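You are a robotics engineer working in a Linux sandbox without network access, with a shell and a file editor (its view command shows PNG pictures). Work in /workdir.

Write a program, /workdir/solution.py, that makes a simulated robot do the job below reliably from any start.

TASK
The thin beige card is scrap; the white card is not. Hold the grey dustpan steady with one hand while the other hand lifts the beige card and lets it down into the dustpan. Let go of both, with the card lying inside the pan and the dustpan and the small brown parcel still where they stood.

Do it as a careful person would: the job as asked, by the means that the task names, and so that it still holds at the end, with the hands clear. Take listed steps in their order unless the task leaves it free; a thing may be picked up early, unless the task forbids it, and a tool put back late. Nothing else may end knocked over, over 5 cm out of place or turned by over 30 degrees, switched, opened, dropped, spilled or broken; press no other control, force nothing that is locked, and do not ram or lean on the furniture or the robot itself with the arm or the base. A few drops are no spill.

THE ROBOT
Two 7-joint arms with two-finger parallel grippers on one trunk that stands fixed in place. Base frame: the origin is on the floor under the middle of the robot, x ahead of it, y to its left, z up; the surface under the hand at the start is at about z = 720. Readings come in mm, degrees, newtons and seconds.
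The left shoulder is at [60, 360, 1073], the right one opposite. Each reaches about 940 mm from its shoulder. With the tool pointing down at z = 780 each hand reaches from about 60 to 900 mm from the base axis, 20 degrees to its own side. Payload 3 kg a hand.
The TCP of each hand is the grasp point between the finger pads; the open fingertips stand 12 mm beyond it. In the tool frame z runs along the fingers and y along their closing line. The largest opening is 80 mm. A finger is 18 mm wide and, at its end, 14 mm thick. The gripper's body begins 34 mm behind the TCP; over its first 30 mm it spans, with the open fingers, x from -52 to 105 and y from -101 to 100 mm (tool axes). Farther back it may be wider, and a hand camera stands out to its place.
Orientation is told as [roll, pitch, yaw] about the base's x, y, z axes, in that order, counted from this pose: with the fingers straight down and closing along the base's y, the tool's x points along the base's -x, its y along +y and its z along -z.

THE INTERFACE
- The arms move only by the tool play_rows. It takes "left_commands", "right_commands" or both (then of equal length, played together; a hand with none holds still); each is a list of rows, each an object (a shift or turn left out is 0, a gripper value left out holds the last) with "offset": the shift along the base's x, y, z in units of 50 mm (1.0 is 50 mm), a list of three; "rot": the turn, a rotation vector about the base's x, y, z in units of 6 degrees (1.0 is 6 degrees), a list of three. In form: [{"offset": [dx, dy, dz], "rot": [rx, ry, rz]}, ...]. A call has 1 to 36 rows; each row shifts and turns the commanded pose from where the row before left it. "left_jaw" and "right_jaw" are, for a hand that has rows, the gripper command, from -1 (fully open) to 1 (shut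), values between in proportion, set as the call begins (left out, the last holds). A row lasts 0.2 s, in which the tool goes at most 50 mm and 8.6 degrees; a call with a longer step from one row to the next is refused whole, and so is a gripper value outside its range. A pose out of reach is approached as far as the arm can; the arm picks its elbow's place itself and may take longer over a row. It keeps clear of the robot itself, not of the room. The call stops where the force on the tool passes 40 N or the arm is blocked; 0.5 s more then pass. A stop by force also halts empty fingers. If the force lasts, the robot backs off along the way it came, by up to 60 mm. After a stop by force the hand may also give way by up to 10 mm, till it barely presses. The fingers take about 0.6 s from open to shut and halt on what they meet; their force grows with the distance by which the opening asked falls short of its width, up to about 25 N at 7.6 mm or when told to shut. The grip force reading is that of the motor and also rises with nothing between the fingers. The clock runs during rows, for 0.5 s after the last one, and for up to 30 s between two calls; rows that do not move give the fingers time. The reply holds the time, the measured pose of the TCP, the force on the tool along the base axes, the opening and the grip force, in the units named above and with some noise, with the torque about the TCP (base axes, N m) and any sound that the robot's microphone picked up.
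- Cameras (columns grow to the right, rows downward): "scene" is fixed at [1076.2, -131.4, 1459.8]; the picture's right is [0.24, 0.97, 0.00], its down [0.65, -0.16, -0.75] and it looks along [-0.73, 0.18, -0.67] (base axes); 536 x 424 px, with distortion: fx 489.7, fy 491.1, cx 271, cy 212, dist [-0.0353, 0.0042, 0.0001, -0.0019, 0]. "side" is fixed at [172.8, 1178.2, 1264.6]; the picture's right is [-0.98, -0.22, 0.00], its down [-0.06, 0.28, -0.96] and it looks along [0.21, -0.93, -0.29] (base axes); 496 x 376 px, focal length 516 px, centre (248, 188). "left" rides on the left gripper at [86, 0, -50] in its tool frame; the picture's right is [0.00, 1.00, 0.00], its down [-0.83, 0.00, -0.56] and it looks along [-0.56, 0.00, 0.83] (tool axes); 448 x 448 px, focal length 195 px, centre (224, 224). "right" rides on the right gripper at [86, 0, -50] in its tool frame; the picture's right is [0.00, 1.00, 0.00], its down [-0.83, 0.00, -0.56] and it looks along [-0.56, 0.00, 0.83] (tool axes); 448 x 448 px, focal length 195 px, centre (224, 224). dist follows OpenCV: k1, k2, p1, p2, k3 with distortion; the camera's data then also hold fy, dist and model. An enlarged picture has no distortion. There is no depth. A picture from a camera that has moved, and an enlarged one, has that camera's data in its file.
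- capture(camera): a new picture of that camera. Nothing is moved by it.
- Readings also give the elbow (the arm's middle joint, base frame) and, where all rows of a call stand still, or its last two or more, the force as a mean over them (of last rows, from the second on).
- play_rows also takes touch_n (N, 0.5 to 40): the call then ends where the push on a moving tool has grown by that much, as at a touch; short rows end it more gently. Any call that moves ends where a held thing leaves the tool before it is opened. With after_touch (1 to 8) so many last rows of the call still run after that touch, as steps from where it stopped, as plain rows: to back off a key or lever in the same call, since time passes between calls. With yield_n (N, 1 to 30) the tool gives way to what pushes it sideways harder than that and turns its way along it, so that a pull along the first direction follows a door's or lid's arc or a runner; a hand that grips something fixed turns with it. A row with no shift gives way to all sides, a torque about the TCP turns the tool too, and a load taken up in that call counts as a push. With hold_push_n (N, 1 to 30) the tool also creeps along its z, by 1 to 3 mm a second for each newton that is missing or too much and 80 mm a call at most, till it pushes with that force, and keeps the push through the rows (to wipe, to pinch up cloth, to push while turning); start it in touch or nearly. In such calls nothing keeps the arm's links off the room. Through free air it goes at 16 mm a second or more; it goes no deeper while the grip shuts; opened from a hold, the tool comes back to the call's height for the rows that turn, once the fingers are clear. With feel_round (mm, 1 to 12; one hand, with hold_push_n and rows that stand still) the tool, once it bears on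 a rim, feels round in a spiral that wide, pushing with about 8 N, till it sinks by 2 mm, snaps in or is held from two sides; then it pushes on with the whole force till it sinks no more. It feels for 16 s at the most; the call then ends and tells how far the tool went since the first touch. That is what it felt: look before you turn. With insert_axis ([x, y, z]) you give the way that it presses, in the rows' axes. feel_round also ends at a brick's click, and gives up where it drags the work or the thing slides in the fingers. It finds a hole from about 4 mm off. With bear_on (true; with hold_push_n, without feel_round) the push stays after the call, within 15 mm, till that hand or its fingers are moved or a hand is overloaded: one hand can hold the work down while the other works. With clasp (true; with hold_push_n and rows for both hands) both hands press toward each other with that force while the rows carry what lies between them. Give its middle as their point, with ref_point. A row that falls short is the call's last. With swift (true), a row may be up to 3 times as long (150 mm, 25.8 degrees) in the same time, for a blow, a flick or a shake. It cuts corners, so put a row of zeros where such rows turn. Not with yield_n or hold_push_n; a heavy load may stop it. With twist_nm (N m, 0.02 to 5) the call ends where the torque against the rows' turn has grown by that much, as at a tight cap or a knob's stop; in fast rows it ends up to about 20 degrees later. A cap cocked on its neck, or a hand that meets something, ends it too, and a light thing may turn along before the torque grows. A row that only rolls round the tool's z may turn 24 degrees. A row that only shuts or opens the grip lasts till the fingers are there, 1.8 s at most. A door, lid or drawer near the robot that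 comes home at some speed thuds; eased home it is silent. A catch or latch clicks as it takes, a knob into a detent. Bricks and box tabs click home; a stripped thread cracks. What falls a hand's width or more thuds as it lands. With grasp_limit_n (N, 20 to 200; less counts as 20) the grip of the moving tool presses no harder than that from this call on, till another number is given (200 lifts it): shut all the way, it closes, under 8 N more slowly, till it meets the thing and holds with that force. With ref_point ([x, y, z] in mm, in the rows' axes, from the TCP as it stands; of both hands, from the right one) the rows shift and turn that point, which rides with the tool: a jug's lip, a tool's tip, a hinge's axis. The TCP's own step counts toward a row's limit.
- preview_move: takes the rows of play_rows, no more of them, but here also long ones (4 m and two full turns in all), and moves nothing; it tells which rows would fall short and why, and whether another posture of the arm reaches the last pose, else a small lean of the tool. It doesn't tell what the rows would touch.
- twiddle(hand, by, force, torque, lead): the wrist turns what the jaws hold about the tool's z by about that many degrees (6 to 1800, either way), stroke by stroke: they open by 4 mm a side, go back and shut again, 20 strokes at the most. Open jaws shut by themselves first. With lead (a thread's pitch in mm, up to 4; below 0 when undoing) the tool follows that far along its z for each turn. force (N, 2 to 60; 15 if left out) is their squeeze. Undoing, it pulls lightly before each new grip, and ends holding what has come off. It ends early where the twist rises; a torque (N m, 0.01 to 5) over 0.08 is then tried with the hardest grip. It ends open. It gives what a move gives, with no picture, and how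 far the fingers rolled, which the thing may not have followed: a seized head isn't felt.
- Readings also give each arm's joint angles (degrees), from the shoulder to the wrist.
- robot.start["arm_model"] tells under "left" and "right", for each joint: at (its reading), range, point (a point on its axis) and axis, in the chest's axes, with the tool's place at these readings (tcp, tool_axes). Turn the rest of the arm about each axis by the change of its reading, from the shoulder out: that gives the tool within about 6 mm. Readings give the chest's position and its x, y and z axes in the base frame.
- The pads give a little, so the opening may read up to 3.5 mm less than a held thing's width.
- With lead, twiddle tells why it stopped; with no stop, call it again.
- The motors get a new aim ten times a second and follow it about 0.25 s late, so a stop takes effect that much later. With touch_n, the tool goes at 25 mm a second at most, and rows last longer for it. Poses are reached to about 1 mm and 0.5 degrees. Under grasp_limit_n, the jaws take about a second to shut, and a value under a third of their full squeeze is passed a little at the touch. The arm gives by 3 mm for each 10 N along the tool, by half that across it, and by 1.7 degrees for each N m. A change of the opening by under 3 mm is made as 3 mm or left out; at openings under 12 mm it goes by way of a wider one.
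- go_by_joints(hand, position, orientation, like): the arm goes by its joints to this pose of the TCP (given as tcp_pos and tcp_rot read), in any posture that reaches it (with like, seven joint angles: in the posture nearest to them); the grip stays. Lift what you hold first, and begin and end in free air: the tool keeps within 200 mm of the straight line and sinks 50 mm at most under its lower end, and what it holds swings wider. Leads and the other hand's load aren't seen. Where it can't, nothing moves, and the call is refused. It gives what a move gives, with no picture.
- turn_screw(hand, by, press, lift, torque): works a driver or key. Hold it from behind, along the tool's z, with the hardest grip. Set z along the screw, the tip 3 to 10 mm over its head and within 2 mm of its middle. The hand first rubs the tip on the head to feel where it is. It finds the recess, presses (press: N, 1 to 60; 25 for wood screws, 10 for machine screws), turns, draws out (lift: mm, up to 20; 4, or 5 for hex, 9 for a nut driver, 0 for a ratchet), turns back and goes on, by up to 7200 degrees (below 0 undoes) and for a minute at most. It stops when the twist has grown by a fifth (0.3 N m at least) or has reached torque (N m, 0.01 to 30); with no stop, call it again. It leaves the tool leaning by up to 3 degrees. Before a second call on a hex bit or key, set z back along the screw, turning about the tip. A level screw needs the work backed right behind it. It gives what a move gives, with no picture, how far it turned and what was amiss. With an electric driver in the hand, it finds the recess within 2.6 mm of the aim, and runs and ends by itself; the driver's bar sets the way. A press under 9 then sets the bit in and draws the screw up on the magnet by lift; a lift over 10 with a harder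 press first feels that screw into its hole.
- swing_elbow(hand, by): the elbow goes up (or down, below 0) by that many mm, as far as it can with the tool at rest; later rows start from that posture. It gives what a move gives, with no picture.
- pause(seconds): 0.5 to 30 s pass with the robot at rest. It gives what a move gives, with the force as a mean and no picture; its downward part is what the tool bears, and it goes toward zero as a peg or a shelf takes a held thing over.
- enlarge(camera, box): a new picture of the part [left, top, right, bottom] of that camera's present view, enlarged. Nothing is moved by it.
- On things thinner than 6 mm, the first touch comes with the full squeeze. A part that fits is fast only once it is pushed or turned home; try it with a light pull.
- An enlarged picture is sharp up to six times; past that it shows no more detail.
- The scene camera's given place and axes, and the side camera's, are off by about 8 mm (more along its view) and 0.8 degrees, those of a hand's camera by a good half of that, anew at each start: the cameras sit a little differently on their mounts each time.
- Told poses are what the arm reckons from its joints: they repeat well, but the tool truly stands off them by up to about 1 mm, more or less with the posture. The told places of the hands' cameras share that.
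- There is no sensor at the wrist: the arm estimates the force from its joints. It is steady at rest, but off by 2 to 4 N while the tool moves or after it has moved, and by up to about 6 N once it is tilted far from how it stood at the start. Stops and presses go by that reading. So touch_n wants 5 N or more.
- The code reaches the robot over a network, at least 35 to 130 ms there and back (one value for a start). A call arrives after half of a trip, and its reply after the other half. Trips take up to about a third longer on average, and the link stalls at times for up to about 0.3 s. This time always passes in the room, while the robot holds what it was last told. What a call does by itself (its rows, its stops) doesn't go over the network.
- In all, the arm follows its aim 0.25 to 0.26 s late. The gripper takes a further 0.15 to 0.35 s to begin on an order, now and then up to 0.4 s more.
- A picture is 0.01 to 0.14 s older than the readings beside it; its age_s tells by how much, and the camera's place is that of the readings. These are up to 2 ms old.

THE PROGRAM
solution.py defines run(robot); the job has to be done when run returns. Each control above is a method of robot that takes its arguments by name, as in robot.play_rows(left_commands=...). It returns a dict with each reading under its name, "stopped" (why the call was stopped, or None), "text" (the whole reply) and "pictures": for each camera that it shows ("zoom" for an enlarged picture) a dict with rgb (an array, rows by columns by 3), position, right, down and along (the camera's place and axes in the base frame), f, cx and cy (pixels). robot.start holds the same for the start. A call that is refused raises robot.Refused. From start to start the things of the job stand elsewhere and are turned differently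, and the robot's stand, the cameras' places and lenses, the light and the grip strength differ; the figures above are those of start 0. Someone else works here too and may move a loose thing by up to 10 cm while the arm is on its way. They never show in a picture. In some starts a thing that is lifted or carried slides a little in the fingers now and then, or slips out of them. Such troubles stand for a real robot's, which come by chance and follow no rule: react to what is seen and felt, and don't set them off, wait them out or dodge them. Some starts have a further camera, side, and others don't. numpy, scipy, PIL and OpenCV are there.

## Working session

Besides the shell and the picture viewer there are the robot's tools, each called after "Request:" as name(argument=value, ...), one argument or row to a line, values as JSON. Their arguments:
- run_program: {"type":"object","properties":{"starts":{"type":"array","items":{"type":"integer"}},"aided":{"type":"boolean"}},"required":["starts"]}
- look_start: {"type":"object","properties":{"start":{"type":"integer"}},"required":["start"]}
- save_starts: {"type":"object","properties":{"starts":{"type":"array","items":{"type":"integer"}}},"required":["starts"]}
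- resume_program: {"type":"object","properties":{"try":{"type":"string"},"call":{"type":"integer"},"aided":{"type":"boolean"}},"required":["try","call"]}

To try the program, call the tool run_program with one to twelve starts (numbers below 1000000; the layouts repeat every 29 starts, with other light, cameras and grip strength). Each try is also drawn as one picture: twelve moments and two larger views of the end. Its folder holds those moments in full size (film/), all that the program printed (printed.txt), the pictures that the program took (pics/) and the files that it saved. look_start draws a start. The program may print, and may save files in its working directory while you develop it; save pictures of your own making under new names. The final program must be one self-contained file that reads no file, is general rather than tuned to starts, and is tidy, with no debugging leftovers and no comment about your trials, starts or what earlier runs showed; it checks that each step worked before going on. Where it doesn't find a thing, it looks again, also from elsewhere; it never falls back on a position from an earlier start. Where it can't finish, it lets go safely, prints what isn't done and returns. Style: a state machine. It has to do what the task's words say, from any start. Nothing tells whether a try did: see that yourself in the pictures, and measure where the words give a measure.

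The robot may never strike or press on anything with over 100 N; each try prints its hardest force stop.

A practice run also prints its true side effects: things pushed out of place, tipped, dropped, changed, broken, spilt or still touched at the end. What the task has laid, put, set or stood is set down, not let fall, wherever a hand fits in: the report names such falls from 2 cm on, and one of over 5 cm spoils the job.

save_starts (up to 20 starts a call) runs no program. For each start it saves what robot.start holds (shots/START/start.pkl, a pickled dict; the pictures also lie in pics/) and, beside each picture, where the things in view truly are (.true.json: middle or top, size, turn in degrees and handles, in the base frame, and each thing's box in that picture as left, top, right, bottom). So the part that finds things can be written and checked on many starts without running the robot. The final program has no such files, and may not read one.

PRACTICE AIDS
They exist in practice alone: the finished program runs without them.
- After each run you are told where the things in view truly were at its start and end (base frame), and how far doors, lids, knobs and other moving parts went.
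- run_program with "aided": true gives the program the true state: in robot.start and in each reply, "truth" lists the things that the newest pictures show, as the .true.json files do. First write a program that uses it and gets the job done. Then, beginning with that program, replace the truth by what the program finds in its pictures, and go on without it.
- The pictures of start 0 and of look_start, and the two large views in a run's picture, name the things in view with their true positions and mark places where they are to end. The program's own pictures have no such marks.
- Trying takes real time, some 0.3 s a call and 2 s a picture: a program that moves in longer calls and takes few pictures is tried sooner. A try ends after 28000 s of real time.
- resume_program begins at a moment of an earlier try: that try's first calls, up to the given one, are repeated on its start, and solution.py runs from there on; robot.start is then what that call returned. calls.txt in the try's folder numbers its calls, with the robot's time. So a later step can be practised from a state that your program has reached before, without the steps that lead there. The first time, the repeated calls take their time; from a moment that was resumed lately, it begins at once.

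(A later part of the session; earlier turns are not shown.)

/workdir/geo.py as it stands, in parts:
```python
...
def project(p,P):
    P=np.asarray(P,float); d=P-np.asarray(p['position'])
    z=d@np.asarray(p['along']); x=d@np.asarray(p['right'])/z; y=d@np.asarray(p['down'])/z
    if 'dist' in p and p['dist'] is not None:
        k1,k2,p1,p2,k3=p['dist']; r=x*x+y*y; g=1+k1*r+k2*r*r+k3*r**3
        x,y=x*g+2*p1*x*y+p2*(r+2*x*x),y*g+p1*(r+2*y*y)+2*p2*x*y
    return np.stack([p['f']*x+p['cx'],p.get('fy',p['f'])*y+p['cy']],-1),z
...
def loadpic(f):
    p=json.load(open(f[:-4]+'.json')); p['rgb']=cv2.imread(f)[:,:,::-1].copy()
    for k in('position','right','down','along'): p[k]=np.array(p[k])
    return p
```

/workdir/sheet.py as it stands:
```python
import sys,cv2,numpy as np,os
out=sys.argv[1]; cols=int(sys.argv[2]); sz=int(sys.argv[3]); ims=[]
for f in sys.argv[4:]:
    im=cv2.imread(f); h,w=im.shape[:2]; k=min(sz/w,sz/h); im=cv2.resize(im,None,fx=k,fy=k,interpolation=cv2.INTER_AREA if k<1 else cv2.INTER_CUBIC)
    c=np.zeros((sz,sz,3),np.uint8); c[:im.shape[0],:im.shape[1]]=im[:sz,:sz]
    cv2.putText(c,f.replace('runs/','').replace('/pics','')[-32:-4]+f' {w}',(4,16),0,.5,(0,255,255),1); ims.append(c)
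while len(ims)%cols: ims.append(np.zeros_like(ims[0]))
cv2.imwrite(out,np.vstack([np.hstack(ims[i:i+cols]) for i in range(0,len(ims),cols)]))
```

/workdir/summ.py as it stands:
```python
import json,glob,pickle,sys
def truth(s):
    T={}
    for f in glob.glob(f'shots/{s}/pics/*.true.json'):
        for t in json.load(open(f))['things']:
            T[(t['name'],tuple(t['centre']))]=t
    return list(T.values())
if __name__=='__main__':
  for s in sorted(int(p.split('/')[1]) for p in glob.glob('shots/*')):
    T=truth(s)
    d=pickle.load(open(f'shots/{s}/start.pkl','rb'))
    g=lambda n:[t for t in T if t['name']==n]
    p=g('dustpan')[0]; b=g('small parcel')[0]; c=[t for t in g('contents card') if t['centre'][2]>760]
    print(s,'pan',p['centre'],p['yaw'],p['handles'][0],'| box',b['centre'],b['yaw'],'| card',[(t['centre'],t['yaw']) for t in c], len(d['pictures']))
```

Request:
run_program(
  starts=[1,2,5,6,9,10,12,15,18,21],
  aided=true,
)

```text
start 1: the program ran to its end; ended at 35 s after 30 calls; force stops 0; side effects: box card is still touched; dustpan is still touched; picture: runs/004_start1/film.png
truly, at the start (base frame, mm): dustpan middle [431.0, -284.0, 752.0], turned 79.0 degrees; contents card middle [400.0, 244.0, 820.0], turned -90.0 degrees; small parcel middle [450.0, 250.0, 770.0], turned -90.0 degrees; polythene sleeve middle [660.0, 150.0, 720.0], its own corners [[562.0, 215.0, 720.0], [569.0, 75.0, 720.0], [759.0, 85.0, 720.0], [751.0, 225.0, 720.0]], 100% lying open; sponge middle [610.0, -10.0, 736.0]; red-ink marker pen middle [635.0, 298.0, 730.0], turned 168.0 degrees; marker cap middle [687.0, 287.0, 731.0], turned 168.0 degrees; contents card middle [660.0, 400.0, 720.0], turned -104.0 degrees; sealer arm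 middle [970.0, 222.0, 875.0], turned to -24.0 degrees (shut -24.0, open 0.0); sealer timer dial middle [915.0, 75.0, 754.0], turned to 0.0 degrees (shut 0.0, open 120.0)
truly, at the end (base frame, mm): dustpan middle [430.0, -284.0, 752.0], turned 79.0 degrees; contents card middle [523.0, 31.0, 837.0], turned -172.0 degrees; sponge middle [610.0, -10.0, 736.0]; small parcel middle [450.0, 250.0, 770.0], turned -90.0 degrees; polythene sleeve middle [660.0, 150.0, 720.0], its own corners [[562.0, 215.0, 720.0], [569.0, 75.0, 720.0], [759.0, 85.0, 720.0], [751.0, 225.0, 720.0]], 100% lying open; fourth bench drawer middle [517.0, -569.0, 589.0], slid to 0.0 (shut 0.0, open 320.0); red-ink marker pen middle [635.0, 298.0, 730.0], turned 168.0 degrees; third bench drawer middle [517.0, -149.0, 589.0], slid to 0.0 (shut 0.0, open 320.0); marker cap middle [687.0, 287.0, 731.0], turned 168.0 degrees; cotton wick middle [885.0, -57.0, 783.0]; water pot middle [885.0, -46.0, 766.0], turned -90.0 degrees; sealer timer dial middle [915.0, 75.0, 754.0], turned to 0.0 degrees (shut 0.0, open 120.0)
truly, parts that move: sealer arm turns from -24 (shut) to 0 (open) degrees: -24 at the start, -24 to -24 on the way, -24 at the end; sealer timer dial turns from 0 (shut) to 120 (open) degrees: 0 at the start, 0 to 0 on the way, 0 at the end; fourth bench drawer slides from 0 (shut) to 320 (open) mm: 0 at the start, 0 to 0 on the way, 0 at the end; third bench drawer slides from 0 (shut) to 320 (open) mm: 0 at the start, 0 to 0 on the way, 0 at the end

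start 2: the program ran to its end; ended at 37 s after 30 calls; force stops 0; side effects: box card is still touched; dustpan is still touched; picture: runs/004_start2/film.png
truly, at the start (base frame, mm): dustpan middle [458.0, -358.0, 752.0], turned 100.0 degrees; contents card middle [450.0, 194.0, 820.0], turned -90.0 degrees; small parcel middle [500.0, 200.0, 770.0], turned -90.0 degrees; sponge middle [660.0, -60.0, 736.0]; polythene sleeve middle [710.0, 100.0, 720.0], its own corners [[611.0, 165.0, 720.0], [619.0, 25.0, 720.0], [809.0, 35.0, 720.0], [801.0, 175.0, 720.0]], 100% lying open; red-ink marker pen middle [685.0, 248.0, 730.0], turned 168.0 degrees; marker cap middle [737.0, 237.0, 731.0], turned 168.0 degrees
truly, at the end (base frame, mm): dustpan middle [458.0, -358.0, 752.0], turned 100.0 degrees; contents card middle [523.0, 30.0, 835.0], turned -172.0 degrees; small parcel middle [500.0, 200.0, 770.0], turned -90.0 degrees; sponge middle [660.0, -60.0, 736.0]; fourth bench drawer middle [567.0, -619.0, 589.0], slid to 0.0 (shut 0.0, open 320.0); polythene sleeve middle [710.0, 100.0, 720.0], its own corners [[611.0, 165.0, 720.0], [619.0, 25.0, 720.0], [809.0, 35.0, 720.0], [801.0, 175.0, 720.0]], 100% lying open; red-ink marker pen middle [685.0, 248.0, 730.0], turned 168.0 degrees; marker cap middle [737.0, 237.0, 731.0], turned 168.0 degrees; third bench drawer middle [567.0, -199.0, 589.0], slid to 0.0 (shut 0.0, open 320.0); contents card middle [710.0, 350.0, 720.0], turned -104.0 degrees
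truly, parts that move: fourth bench drawer slides from 0 (shut) to 320 (open) mm: 0 at the start, 0 to 0 on the way, 0 at the end; third bench drawer slides from 0 (shut) to 320 (open) mm: 0 at the start, 0 to 0 on the way, 0 at the end; second bench drawer slides from 0 (shut) to 320 (open) mm: 0 at the start, 0 to 0 on the way, 0 at the end

start 5: the program ran to its end; ended at 34 s after 30 calls; force stops 0; side effects: small parcel was pushed out of place; box card is still touched; dustpan is still touched; picture: runs/004_start5/film.png
truly, at the start (base frame, mm): dustpan middle [384.0, -327.0, 752.0], turned 73.0 degrees; contents card middle [350.0, 194.0, 820.0], turned -90.0 degrees; sponge middle [560.0, -60.0, 736.0]; polythene sleeve middle [610.0, 100.0, 720.0], its own corners [[511.0, 165.0, 720.0], [519.0, 25.0, 720.0], [709.0, 35.0, 720.0], [701.0, 175.0, 720.0]], 100% lying open; small parcel middle [400.0, 200.0, 770.0], turned -90.0 degrees; red-ink marker pen middle [585.0, 248.0, 730.0], turned 168.0 degrees; marker cap middle [637.0, 237.0, 731.0], turned 168.0 degrees
truly, at the end (base frame, mm): dustpan middle [385.0, -327.0, 752.0], turned 73.0 degrees; contents card middle [522.0, 29.0, 835.0], turned -172.0 degrees; small parcel middle [456.0, 200.0, 770.0], turned -65.0 degrees; sponge middle [560.0, -60.0, 736.0]; polythene sleeve middle [654.0, 100.0, 720.0], its own corners [[578.0, 191.0, 720.0], [545.0, 55.0, 720.0], [729.0, 10.0, 720.0], [763.0, 146.0, 720.0]], 100% lying open; marker cap middle [637.0, 237.0, 731.0], turned 168.0 degrees; third bench drawer middle [467.0, -199.0, 589.0], slid to 0.0 (shut 0.0, open 320.0); second bench drawer middle [466.0, 230.0, 589.0], slid to 0.0 (shut 0.0, open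 320.0); cotton wick middle [835.0, -106.0, 783.0]; sealer timer dial middle [865.0, 25.0, 754.0], turned to 0.0 degrees (shut 0.0, open 120.0); water pot middle [835.0, -96.0, 766.0], turned -90.0 degrees; sealer arm middle [920.0, 172.0, 875.0], turned to -24.0 degrees (shut -24.0, open 0.0); heat sealer middle [854.0, 160.0, 767.0], turned -90.0 degrees
truly, parts that move: third bench drawer slides from 0 (shut) to 320 (open) mm: 0 at the start, 0 to 0 on the way, 0 at the end; second bench drawer slides from 0 (shut) to 320 (open) mm: 0 at the start, 0 to 0 on the way, 0 at the end; sealer timer dial turns from 0 (shut) to 120 (open) degrees: 0 at the start, 0 to 0 on the way, 0 at the end; sealer arm turns from -24 (shut) to 0 (open) degrees: -24 at the start, -24 to -24 on the way, -24 at the end

start 6: the program ran to its end; ended at 34 s after 30 calls; force stops 0; side effects: box card is still touched; dustpan is still touched; picture: runs/004_start6/film.png
truly, at the start (base frame, mm): dustpan middle [501.0, -227.0, 752.0], turned -12.0 degrees; contents card middle [450.0, 244.0, 820.0], turned -90.0 degrees; polythene sleeve middle [710.0, 150.0, 720.0], its own corners [[612.0, 215.0, 720.0], [619.0, 75.0, 720.0], [809.0, 85.0, 720.0], [801.0, 225.0, 720.0]], 100% lying open; small parcel middle [500.0, 250.0, 770.0], turned -90.0 degrees; marker cap middle [737.0, 287.0, 731.0], turned 168.0 degrees; red-ink marker pen middle [685.0, 298.0, 730.0], turned 168.0 degrees; sponge middle [660.0, -10.0, 736.0]; sealer arm middle [1020.0, 222.0, 875.0], turned to -24.0 degrees (shut -24.0, open 0.0); contents card middle [710.0, 400.0, 720.0], turned -104.0 degrees; sealer timer dial middle [965.0, 75.0, 754.0], turned to 0.0 degrees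 (shut 0.0, open 120.0); cotton wick middle [935.0, -57.0, 783.0]
truly, at the end (base frame, mm): dustpan middle [501.0, -226.0, 752.0], turned -11.0 degrees; contents card middle [523.0, 27.0, 834.0], turned -175.0 degrees; small parcel middle [500.0, 250.0, 770.0], turned -90.0 degrees; sponge middle [660.0, -10.0, 736.0]; third bench drawer middle [567.0, -149.0, 589.0], slid to 0.0 (shut 0.0, open 320.0); polythene sleeve middle [710.0, 150.0, 720.0], its own corners [[612.0, 215.0, 720.0], [619.0, 75.0, 720.0], [809.0, 85.0, 720.0], [801.0, 225.0, 720.0]], 100% lying open; red-ink marker pen middle [685.0, 298.0, 730.0], turned 168.0 degrees; marker cap middle [737.0, 287.0, 731.0], turned 168.0 degrees; second bench drawer middle [567.0, 280.0, 589.0], slid to 0.0 (shut 0.0, open 320.0); fourth bench drawer middle [567.0, -569.0, 589.0], slid to 0.0 (shut 0.0, open 320.0)
truly, parts that move: sealer arm turns from -24 (shut) to 0 (open) degrees: -24 at the start, -24 to -24 on the way, -24 at the end; sealer timer dial turns from 0 (shut) to 120 (open) degrees: 0 at the start, 0 to 0 on the way, 0 at the end; third bench drawer slides from 0 (shut) to 320 (open) mm: 0 at the start, 0 to 0 on the way, 0 at the end; second bench drawer slides from 0 (shut) to 320 (open) mm: 0 at the start, 0 to 0 on the way, 0 at the end; fourth bench drawer slides from 0 (shut) to 320 (open) mm: 0 at the start, 0 to 0 on the way, 0 at the end

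start 9: the program ran to its end; ended at 38 s after 30 calls; force stops 0; side effects: box card is still touched; dustpan is still touched; picture: runs/004_start9/film.png
truly, at the start (base frame, mm): dustpan middle [380.0, -388.0, 752.0], turned 111.0 degrees; contents card middle [350.0, 294.0, 820.0], turned -90.0 degrees; sponge middle [560.0, 40.0, 736.0]; polythene sleeve middle [610.0, 200.0, 720.0], its own corners [[511.0, 265.0, 720.0], [519.0, 125.0, 720.0], [709.0, 135.0, 720.0], [701.0, 275.0, 720.0]], 100% lying open; small parcel middle [400.0, 300.0, 770.0], turned -90.0 degrees; cushion machine switch middle [845.0, -370.0, 844.0], turned to -10.0 degrees (shut -10.0, open 10.0); red-ink marker pen middle [585.0, 348.0, 730.0], turned 168.0 degrees; cotton wick middle [835.0, -6.0, 783.0]; start button middle [845.0, -510.0, 843.0], slid to -0.0 (shut 0.0, open 3.0); marker cap middle [637.0, 337.0, 731.0], turned 168.0 degrees; water pot middle [835.0, 4.0, 766.0], turned -90.0 degrees; mug middle [740.0, -630.0, 767.0], turned -50.0 degrees
truly, at the end (base frame, mm): dustpan middle [379.0, -388.0, 752.0], turned 111.0 degrees; contents card middle [519.0, 26.0, 833.0], turned -176.0 degrees; sponge middle [560.0, 40.0, 736.0]; polythene sleeve middle [610.0, 200.0, 720.0], its own corners [[511.0, 265.0, 720.0], [519.0, 125.0, 720.0], [709.0, 135.0, 720.0], [701.0, 275.0, 720.0]], 100% lying open; small parcel middle [400.0, 300.0, 770.0], turned -90.0 degrees; mug middle [740.0, -630.0, 767.0], turned -50.0 degrees; red-ink marker pen middle [585.0, 348.0, 730.0], turned 168.0 degrees; marker cap middle [637.0, 337.0, 731.0], turned 168.0 degrees; cotton wick middle [835.0, -6.0, 783.0]; water pot middle [835.0, 4.0, 766.0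], turned -90.0 degrees; sealer timer dial middle [865.0, 125.0, 754.0], turned to 0.0 degrees (shut 0.0, open 120.0); gummed tape dispenser middle [914.0, -61.0, 775.0], turned -90.0 degrees; start button middle [845.0, -510.0, 843.0], slid to -0.0 (shut 0.0, open 3.0); contents card middle [610.0, 450.0, 720.0], turned -104.0 degrees; cushion machine switch middle [845.0, -370.0, 844.0], turned to -10.0 degrees (shut -10.0, open 10.0)
truly, parts that move: cushion machine switch turns from -10 (shut) to 10 (open) degrees: -10 at the start, -10 to -10 on the way, -10 at the end; start button slides from 0 (shut) to 3 (open) mm: -0 at the start, -0 to -0 on the way, -0 at the end; small spray bottle trigger turns from 0 (shut) to 20 (open) degrees: -0 at the start, -0 to -0 on the way, -0 at the end; sealer timer dial turns from 0 (shut) to 120 (open) degrees: 0 at the start, 0 to 0 on the way, 0 at the end

start 10: the program ran to its end; ended at 35 s after 30 calls; force stops 0; side effects: box card is still touched; dustpan is still touched; picture: runs/004_start10/film.png
truly, at the start (base frame, mm): dustpan middle [467.0, -266.0, 752.0], turned -85.0 degrees; contents card middle [400.0, 294.0, 820.0], turned -90.0 degrees; sponge middle [610.0, 40.0, 736.0]; small parcel middle [450.0, 300.0, 770.0], turned -90.0 degrees; polythene sleeve middle [660.0, 200.0, 720.0], its own corners [[562.0, 265.0, 720.0], [569.0, 125.0, 720.0], [759.0, 135.0, 720.0], [751.0, 275.0, 720.0]], 100% lying open; red-ink marker pen middle [635.0, 348.0, 730.0], turned 168.0 degrees; marker cap middle [687.0, 337.0, 731.0], turned 168.0 degrees
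truly, at the end (base frame, mm): dustpan middle [466.0, -267.0, 752.0], turned -85.0 degrees; contents card middle [523.0, 30.0, 835.0], turned -172.0 degrees; sponge middle [610.0, 40.0, 736.0]; polythene sleeve middle [660.0, 200.0, 720.0], its own corners [[562.0, 265.0, 720.0], [569.0, 125.0, 720.0], [759.0, 135.0, 720.0], [751.0, 275.0, 720.0]], 100% lying open; small parcel middle [450.0, 300.0, 770.0], turned -90.0 degrees; red-ink marker pen middle [635.0, 348.0, 730.0], turned 168.0 degrees; marker cap middle [687.0, 337.0, 731.0], turned 168.0 degrees; cotton wick middle [885.0, -7.0, 783.0]; water pot middle [885.0, 4.0, 766.0], turned -90.0 degrees; sealer timer dial middle [915.0, 125.0, 754.0], turned to 0.0 degrees (shut 0.0, open 120.0)
truly, parts that move: sealer timer dial turns from 0 (shut) to 120 (open) degrees: 0 at the start, 0 to 0 on the way, 0 at the end

start 12: the program ran to its end; ended at 36 s after 30 calls; force stops 0; side effects: box card is still touched; dustpan is still touched; picture: runs/004_start12/film.png
truly, at the start (base frame, mm): dustpan middle [496.0, -272.0, 752.0], turned 86.0 degrees; contents card middle [450.0, 244.0, 820.0], turned -90.0 degrees; polythene sleeve middle [710.0, 150.0, 720.0], its own corners [[611.0, 215.0, 720.0], [619.0, 75.0, 720.0], [809.0, 85.0, 720.0], [801.0, 225.0, 720.0]], 100% lying open; small parcel middle [500.0, 250.0, 770.0], turned -90.0 degrees; red-ink marker pen middle [685.0, 298.0, 730.0], turned 168.0 degrees; marker cap middle [737.0, 287.0, 731.0], turned 168.0 degrees; sponge middle [660.0, -10.0, 736.0]; sealer arm middle [1020.0, 222.0, 875.0], turned to -24.0 degrees (shut -24.0, open 0.0); contents card middle [710.0, 400.0, 720.0], turned -104.0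 degrees; sealer timer dial middle [965.0, 75.0, 754.0], turned to 0.0 degrees (shut 0.0, open 120.0); cotton wick middle [935.0, -56.0, 783.0]; water pot middle [935.0, -46.0, 766.0], turned -90.0 degrees
truly, at the end (base frame, mm): dustpan middle [495.0, -272.0, 752.0], turned 86.0 degrees; contents card middle [523.0, 30.0, 835.0], turned -172.0 degrees; small parcel middle [500.0, 250.0, 770.0], turned -90.0 degrees; sponge middle [660.0, -10.0, 736.0]; fourth bench drawer middle [567.0, -569.0, 589.0], slid to 0.0 (shut 0.0, open 320.0); polythene sleeve middle [710.0, 150.0, 720.0], its own corners [[611.0, 215.0, 720.0], [619.0, 75.0, 720.0], [809.0, 85.0, 720.0], [801.0, 225.0, 720.0]], 100% lying open; third bench drawer middle [567.0, -149.0, 589.0], slid to 0.0 (shut 0.0, open 320.0); red-ink marker pen middle [685.0, 298.0, 730.0], turned 168.0 degrees; marker cap middle [737.0, 287.0, 731.0], turned 168.0 degrees; contents card middle [710.0, 400.0, 720.0], turned -104.0 degrees
truly, parts that move: sealer arm turns from -24 (shut) to 0 (open) degrees: -24 at the start, -24 to -24 on the way, -24 at the end; sealer timer dial turns from 0 (shut) to 120 (open) degrees: 0 at the start, 0 to 0 on the way, 0 at the end; fourth bench drawer slides from 0 (shut) to 320 (open) mm: 0 at the start, 0 to 0 on the way, 0 at the end; third bench drawer slides from 0 (shut) to 320 (open) mm: 0 at the start, 0 to 0 on the way, 0 at the end; second bench drawer slides from 0 (shut) to 320 (open) mm: 0 at the start, 0 to 0 on the way, 0 at the end

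start 15: the program ran to its end; ended at 35 s after 30 calls; force stops 0; side effects: box card is still touched; dustpan is still touched; picture: runs/004_start15/film.png
truly, at the start (base frame, mm): dustpan middle [436.0, -229.0, 752.0], turned -10.0 degrees; contents card middle [400.0, 244.0, 820.0], turned -90.0 degrees; small parcel middle [450.0, 250.0, 770.0], turned -90.0 degrees; polythene sleeve middle [660.0, 150.0, 720.0], its own corners [[562.0, 215.0, 720.0], [569.0, 75.0, 720.0], [759.0, 85.0, 720.0], [751.0, 225.0, 720.0]], 100% lying open; sponge middle [610.0, -10.0, 736.0]; red-ink marker pen middle [635.0, 298.0, 730.0], turned 168.0 degrees; marker cap middle [687.0, 287.0, 731.0], turned 168.0 degrees; contents card middle [660.0, 400.0, 720.0], turned -104.0 degrees
truly, at the end (base frame, mm): dustpan middle [436.0, -229.0, 753.0], turned -9.0 degrees; contents card middle [524.0, 30.0, 836.0], turned -173.0 degrees; sponge middle [610.0, -10.0, 736.0]; small parcel middle [450.0, 250.0, 770.0], turned -90.0 degrees; polythene sleeve middle [660.0, 150.0, 720.0], its own corners [[562.0, 215.0, 720.0], [569.0, 75.0, 720.0], [759.0, 85.0, 720.0], [751.0, 225.0, 720.0]], 100% lying open; third bench drawer middle [517.0, -149.0, 589.0], slid to 0.0 (shut 0.0, open 320.0); red-ink marker pen middle [635.0, 298.0, 730.0], turned 168.0 degrees; marker cap middle [687.0, 287.0, 731.0], turned 168.0 degrees; second bench drawer middle [517.0, 280.0, 589.0], slid to 0.0 (shut 0.0, open 320.0); contents card middle [660.0, 400.0, 720.0], turned -104.0 degrees; cotton wick middle [885.0, -57.0, 783.0]; water pot middle [885.0, -46.0, 766.0], turned -90.0 degrees; sealer timer dial middle [915.0, 75.0, 754.0], turned to 0.0 degrees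 (shut 0.0, open 120.0); fourth bench drawer middle [517.0, -569.0, 589.0], slid to 0.0 (shut 0.0, open 320.0)
truly, parts that move: third bench drawer slides from 0 (shut) to 320 (open) mm: 0 at the start, 0 to 0 on the way, 0 at the end; fourth bench drawer slides from 0 (shut) to 320 (open) mm: 0 at the start, 0 to 0 on the way, 0 at the end; second bench drawer slides from 0 (shut) to 320 (open) mm: 0 at the start, 0 to 0 on the way, 0 at the end; sealer timer dial turns from 0 (shut) to 120 (open) degrees: 0 at the start, 0 to 0 on the way, 0 at the end

start 18: the program ran to its end; ended at 36 s after 30 calls; force stops 0; side effects: box card is still touched; dustpan is still touched; picture: runs/004_start18/film.png
truly, at the start (base frame, mm): dustpan middle [453.0, -165.0, 752.0], turned 83.0 degrees; contents card middle [450.0, 194.0, 820.0], turned -90.0 degrees; small parcel middle [500.0, 200.0, 770.0], turned -90.0 degrees; red-ink marker pen middle [685.0, 248.0, 730.0], turned 168.0 degrees; marker cap middle [737.0, 237.0, 731.0], turned 168.0 degrees; polythene sleeve middle [710.0, 100.0, 720.0], its own corners [[612.0, 165.0, 720.0], [619.0, 25.0, 720.0], [809.0, 35.0, 720.0], [801.0, 175.0, 720.0]], 100% lying open; contents card middle [710.0, 350.0, 720.0], turned -104.0 degrees; sponge middle [660.0, -60.0, 736.0]; ink pad middle [675.0, 490.0, 726.0], turned -90.0 degrees; second bench drawer middle [566.0, 230.0, 589.0], slid to 0.0 (shut 0.0, open 320.0); tape dispenser lever middle [980.0, -291.0, 888.0], turned to -0.0 degrees (shut 0.0, open 65.0); ink pad lid middle [747.0, 490.0, 732.0], turned to 170.0 degrees (shut 0.0, open 175.0); postal scale tare button middle [846.0, 422.0, 739.0], slid to -0.0 (shut 0.0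, open 2.0)
truly, at the end (base frame, mm): dustpan middle [453.0, -164.0, 752.0], turned 83.0 degrees; contents card middle [524.0, 32.0, 837.0], turned -171.0 degrees; small parcel middle [500.0, 200.0, 770.0], turned -90.0 degrees; third bench drawer middle [567.0, -199.0, 589.0], slid to 0.0 (shut 0.0, open 320.0); sponge middle [660.0, -60.0, 736.0]; polythene sleeve middle [710.0, 100.0, 720.0], its own corners [[612.0, 165.0, 720.0], [619.0, 25.0, 720.0], [809.0, 35.0, 720.0], [801.0, 175.0, 720.0]], 100% lying open; red-ink marker pen middle [685.0, 248.0, 730.0], turned 168.0 degrees; marker cap middle [737.0, 237.0, 731.0], turned 168.0 degrees; second bench drawer middle [566.0, 230.0, 589.0], slid to 0.0 (shut 0.0, open 320.0); contents card middle [710.0, 350.0, 720.0], turned -104.0 degrees
truly, parts that move: second bench drawer slides from 0 (shut) to 320 (open) mm: 0 at the start, 0 to 0 on the way, 0 at the end; tape dispenser lever turns from 0 (shut) to 65 (open) degrees: -0 at the start, -0 to -0 on the way, -0 at the end; ink pad lid turns from 0 (shut) to 175 (open) degrees: 170 at the start, 170 to 170 on the way, 170 at the end; postal scale tare button slides from 0 (shut) to 2 (open) mm: -0 at the start, -0 to -0 on the way, -0 at the end; third bench drawer slides from 0 (shut) to 320 (open) mm: 0 at the start, 0 to 0 on the way, 0 at the end; fourth bench drawer slides from 0 (shut) to 320 (open) mm: 0 at the start, 0 to 0 on the way, 0 at the end

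start 21: the program ran to its end; ended at 35 s after 30 calls; force stops 0; side effects: box card is still touched; dustpan is still touched; picture: runs/004_start21/film.png
truly, at the start (base frame, mm): dustpan middle [410.0, -252.0, 752.0], turned -94.0 degrees; contents card middle [400.0, 244.0, 820.0], turned -90.0 degrees; sponge middle [610.0, -10.0, 736.0]; polythene sleeve middle [660.0, 150.0, 720.0], its own corners [[561.0, 215.0, 720.0], [569.0, 75.0, 720.0], [759.0, 85.0, 720.0], [751.0, 225.0, 720.0]], 100% lying open; cotton wick middle [885.0, -56.0, 783.0]; water pot middle [885.0, -46.0, 766.0], turned -90.0 degrees; small parcel middle [450.0, 250.0, 770.0], turned -90.0 degrees; sealer timer dial middle [915.0, 75.0, 754.0], turned to 0.0 degrees (shut 0.0, open 120.0); marker cap middle [687.0, 287.0, 731.0], turned 168.0 degrees; red-ink marker pen middle [635.0, 298.0, 730.0], turned 168.0 degrees; sealer arm middle [970.0, 222.0, 875.0], turned to -24.0 degrees (shut -24.0, open 0.0); cushion machine switch middle [895.0, -420.0, 844.0], turned to -10.0 degrees (shut -10.0, open 10.0); tape dispenser lever middle [930.0, -240.0, 888.0], turned to -0.0 degrees (shut 0.0, open 65.0); gummed tape dispenser middle [964.0, -111.0, 775.0], turned -90.0 degrees
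truly, at the end (base frame, mm): dustpan middle [408.0, -253.0, 752.0], turned -94.0 degrees; contents card middle [524.0, 31.0, 835.0], turned -172.0 degrees; sponge middle [610.0, -10.0, 736.0]; small parcel middle [450.0, 250.0, 770.0], turned -90.0 degrees; polythene sleeve middle [660.0, 150.0, 720.0], its own corners [[561.0, 215.0, 720.0], [569.0, 75.0, 720.0], [759.0, 85.0, 720.0], [751.0, 225.0, 720.0]], 100% lying open; red-ink marker pen middle [635.0, 298.0, 730.0], turned 168.0 degrees; cotton wick middle [885.0, -56.0, 783.0]; water pot middle [885.0, -46.0, 766.0], turned -90.0 degrees; sealer timer dial middle [915.0, 75.0, 754.0], turned to 0.0 degrees (shut 0.0, open 120.0)
truly, parts that move: sealer timer dial turns from 0 (shut) to 120 (open) degrees: 0 at the start, 0 to 0 on the way, 0 at the end; sealer arm turns from -24 (shut) to 0 (open) degrees: -24 at the start, -24 to -24 on the way, -24 at the end; cushion machine switch turns from -10 (shut) to 10 (open) degrees: -10 at the start, -10 to -10 on the way, -10 at the end; tape dispenser lever turns from 0 (shut) to 65 (open) degrees: -0 at the start, -0 to -0 on the way, -0 at the end
```

```bash
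cd /workdir; ls runs/004_start5; grep -h TRUTH runs/004_start5/log.txt | cut -c1-190; for s in 1 2 5 6 9 10 12 15 18 21; do echo "== $s"; grep -h STOP runs/004_start$s/log.txt | cut -c1-200; grep TRUTH runs/004_start$s/log.txt | tail -5 | sed 's/.*array(\(\[[^]]*\]\)).*/\1/' | tr '\n' ' '; grep "left jaw 1" runs/004_start$s/log.txt | cut -c10-30 | tr '\n' ' '; echo; done
```

```text
calls.txt
film
film.png
log.txt
pics
printed.txt
solution.py
TRUTH start [384.0, -327.0, 752.0] 73.0 [350.0, 194.0, 820.0]
TRUTH overview [([350.0, 194.0, 820.0], -90.0, 0, array([-37.1, -56.1, 258.6]))] [([384.0, -327.0, 752.0], 73.0), ([400.0, 200.0, 770.0], -90.0)]
TRUTH held [([350.0, 194.0, 820.0], -90.0, 0, array([-37.1, -56.1, 258.6]))] [([385.0, -328.0, 752.0], 73.0), ([400.0, 200.0, 770.0], -90.0)]
TRUTH pre [([350.0, 194.0, 820.0], -90.0, 0, array([-1. , -9.1, 86.6]))] [([385.0, -328.0, 752.0], 73.0), ([400.0, 200.0, 770.0], -90.0)]
TRUTH pinched [([353.0, 195.0, 830.0], -89.0, 14, array([-1. ,  1.2, 58.5]))] [([385.0, -328.0, 752.0], 73.0), ([400.0, 200.0, 770.0], -90.0)]
TRUTH lifted [([354.0, 194.0, 878.0], -89.0, 15, array([-2.4,  0.3, 58.5]))] [([385.0, -328.0, 752.0], 73.0), ([400.0, 200.0, 770.0], -90.0)]
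TRUTH carried [([521.0, 139.0, 889.0], -89.0, 15, array([-1.6, -0.5, 58.3]))] [([385.0, -328.0, 752.0], 73.0), ([456.0, 200.0, 770.0], -65.0)]
TRUTH turned [([523.0, 31.0, 875.0], -172.0, 50, array([-2.2,  0.5, 59.5]))] [([385.0, -328.0, 752.0], 73.0), ([456.0, 200.0, 770.0], -65.0)]
TRUTH down [([522.0, 29.0, 835.0], -172.0, 50, array([-2.7,  0.4, 58.7]))] [([385.0, -328.0, 752.0], 73.0), ([456.0, 200.0, 770.0], -65.0)]
== 1
[-1. ,  0.1, 57.5] [-1.3, -0. , 57.2] [-0.5,  0.2, 57.3] [-1.7, -0.3, 57.1] [-0.1, -0. , 57.1] 1 w 0.0 grip 24.5 F [ 1 w 0.2 grip 31.1 F [ 
== 2
[-0.8, -0.3, 58.2] [-1.9, -0.9, 57.6] [-1.8, -0.7, 58.1] [-1.1,  0.1, 58.4] [-1.8,  0.1, 58.8] 1 w 0.0 grip 21.5 F [ 1 w 0.0 grip 30.8 F [ 
== 5
[-1. ,  1.2, 58.5] [-2.4,  0.3, 58.5] [-1.6, -0.5, 58.3] [-2.2,  0.5, 59.5] [-2.7,  0.4, 58.7] 1 w 0.0 grip 27.7 F [ 1 w 0.0 grip 35.9 F [ 
== 6
[-0.8,  1.1, 57.7] [ 0. ,  0.1, 58. ] [-1.2, -0.3, 57.8] [-3.1,  0.1, 60.9] [-4. ,  0.2, 60.6] 1 w 0.0 grip 17.7 F [ 1 w 0.3 grip 22.3 F [ 
== 9
[-1.2,  1. , 58.7] [-1.1, -0.1, 57.9] [-1.5, -0.8, 58.7] [-6.2, -0.7, 60.1] [-6. , -0.7, 60.4] 1 w 0.0 grip 16.9 F [ 1 w 0.2 grip 22.2 F [ 
== 10
[-1.2,  0.1, 58.5] [-1.4, -0.1, 58. ] [-2.1, -0.3, 58.4] [-0.1, -0. , 58.9] [-1.3,  0.3, 58.3] 1 w 0.0 grip 27.2 F [ 1 w 0.1 grip 34.7 F [ 
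== 12
[-0.2, -0.2, 58.1] [ 0.6, -0.5, 58.9] [-0.5, -0.5, 58.1] [ 0.5, -0. , 58.3] [-0.4, -0.2, 58. ] 1 w 0.0 grip 21.3 F [ 1 w 0.2 grip 27.4 F [ 
== 15
[-0.9,  0.7, 58. ] [-0.9,  0.3, 58.7] [-1.2,  0.6, 58.7] [-0.8,  0. , 58.8] [-0.4,  0.3, 58.4] 1 w 0.0 grip 28.4 F [ 1 w 0.0 grip 39.1 F [ 
== 18
[-1.2,  1.1, 57.4] [-0.6,  1.2, 57.6] [-1.4,  1.8, 57.3] [ 0.8,  0.2, 57.9] [ 0.3,  0.2, 56.4] 1 w 0.0 grip 29.5 F [ 1 w 0.0 grip 38.2 F [ 
== 21
[-0.2, -0.3, 58. ] [-0.3, -0.9, 58.6] [-0.9, -1. , 58.1] [-0.5, -0.5, 58.4] [-0.9, -0.4, 58.3] 1 w 0.0 grip 24.9 F [ 1 w 0.0 grip 32.2 F [ 
```

```bash
cd /workdir; ls runs/004_start1/pics | tr '\n' ' '; python3 sheet.py viz/z.png 4 448 $(for s in 1 2 6 9 10 21; do ls runs/004_start$s/pics/*zoom.png; done)
```

```text
000_left.json 000_left.png 000_right.json 000_right.png 000_scene.json 000_scene.png 000_side.json 000_side.png 006_left.json 006_left.png 007_zoom.json 007_zoom.png 008_right.json 008_right.png 009_zoom.json 009_zoom.png 010_scene.json 010_scene.png 012_right.json 012_right.png 016_scene.json 016_scene.png 018_left.json 018_left.png 020_left.json 020_left.png 021_scene.json 021_scene.png 024_scene.json 024_scene.png 026_scene.json 026_scene.png 028_scene.json 028_scene.png 030_scene.json 030_scene.png 032_scene.json 032_scene.png 
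```

View /workdir/viz/z.png

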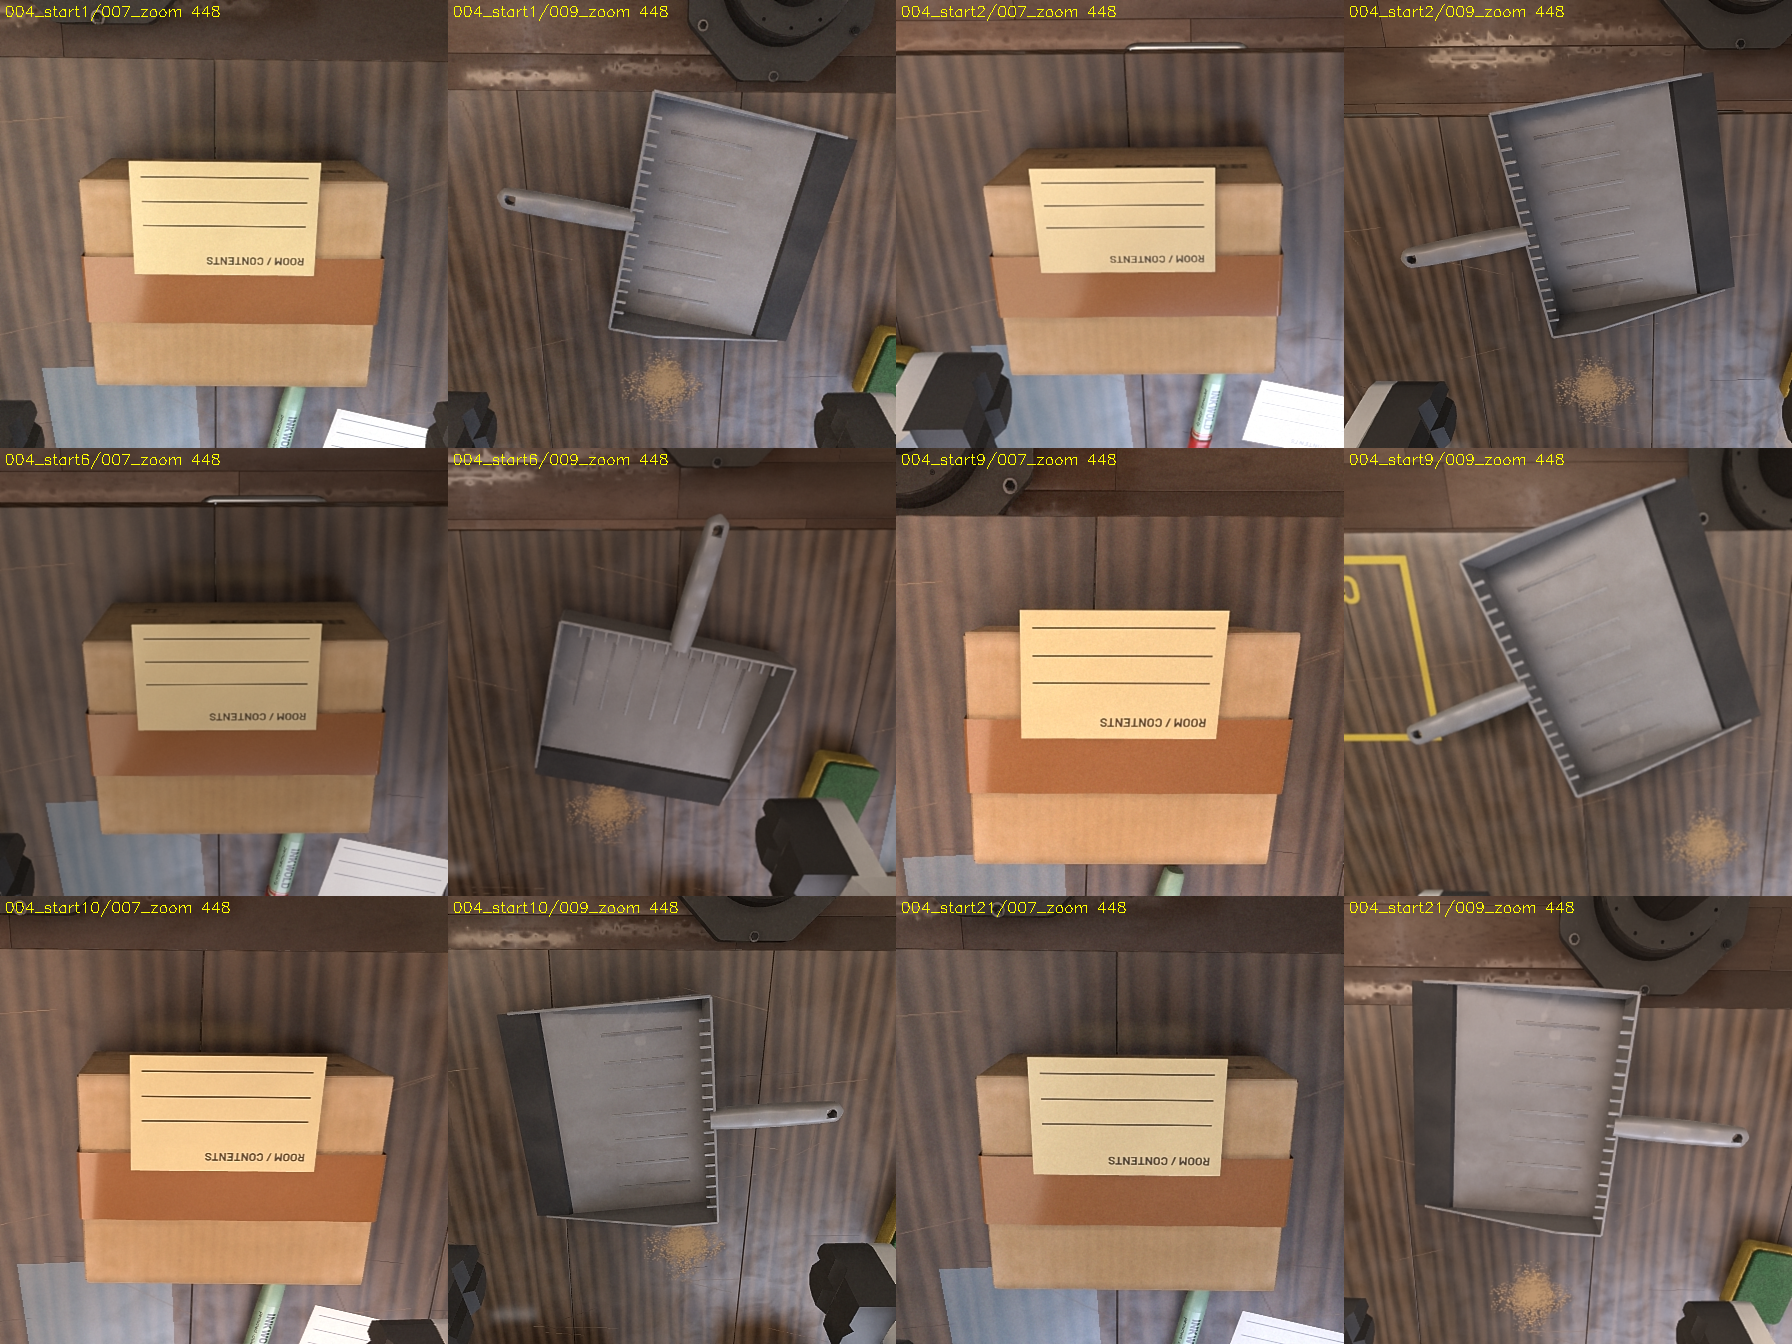

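```bash
cd /workdir; python3 - <<'E'
from geo import *
from summ import truth
import glob
def local_ortho(p,c,yaw,z,xr,yr,res):
    xs=np.arange(xr[0],xr[1],res); ys=np.arange(yr[1],yr[0],-res)
    X,Y=np.meshgrid(xs,ys); a=np.radians(yaw)
    P=np.stack([c[0]+X*np.cos(a)-Y*np.sin(a),c[1]+X*np.sin(a)+Y*np.cos(a),np.full_like(X,z)],-1)
    uv,d=project(p,P)
    return cv2.remap(p['rgb'],(uv[...,0]-.5).astype('f4'),(uv[...,1]-.5).astype('f4'),cv2.INTER_CUBIC)
ims=[]
xr,yr,res=(-190,190),(-140,140),0.5
for z in (722,765,772,780):
    acc=[]
    for s in [1,2,5,6,9,10,12,15,18,21]:
        t=[t for t in truth(s) if t['name']=='dustpan'][0]
        yaw=np.degrees(np.arctan2(t['centre'][1]-t['handles'][0][1],t['centre'][0]-t['handles'][0][0]))
        p=loadpic(f'runs/004_start{s}/pics/009_zoom.png')
        acc.append(local_ortho(p,t['centre'],(yaw+t['yaw'])/2,z,xr,yr,res))
    im=np.median(acc,0).astype('u1').copy()
    for x in range(-180,190,20):
        c=int((x-xr[0])/res); cv2.line(im,(c,0),(c,12),(0,255,255),1); cv2.putText(im,str(x),(c-12,24),0,.35,(0,255,255),1); im[::8,c]=(0,255,255)
    for y in range(-120,130,20):
        r=int((yr[1]-y)/res); cv2.putText(im,str(y),(0,r+4),0,.35,(0,255,255),1); im[r,::8]=(0,255,255)
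    cv2.putText(im,str(z),(40,60),0,.8,(255,255,0),2)
    ims.append(im)
cv2.imwrite('viz/z.png',np.vstack([np.hstack(ims[:2]),np.hstack(ims[2:])])[:,:,::-1])
E
```

```text
(no output)
```

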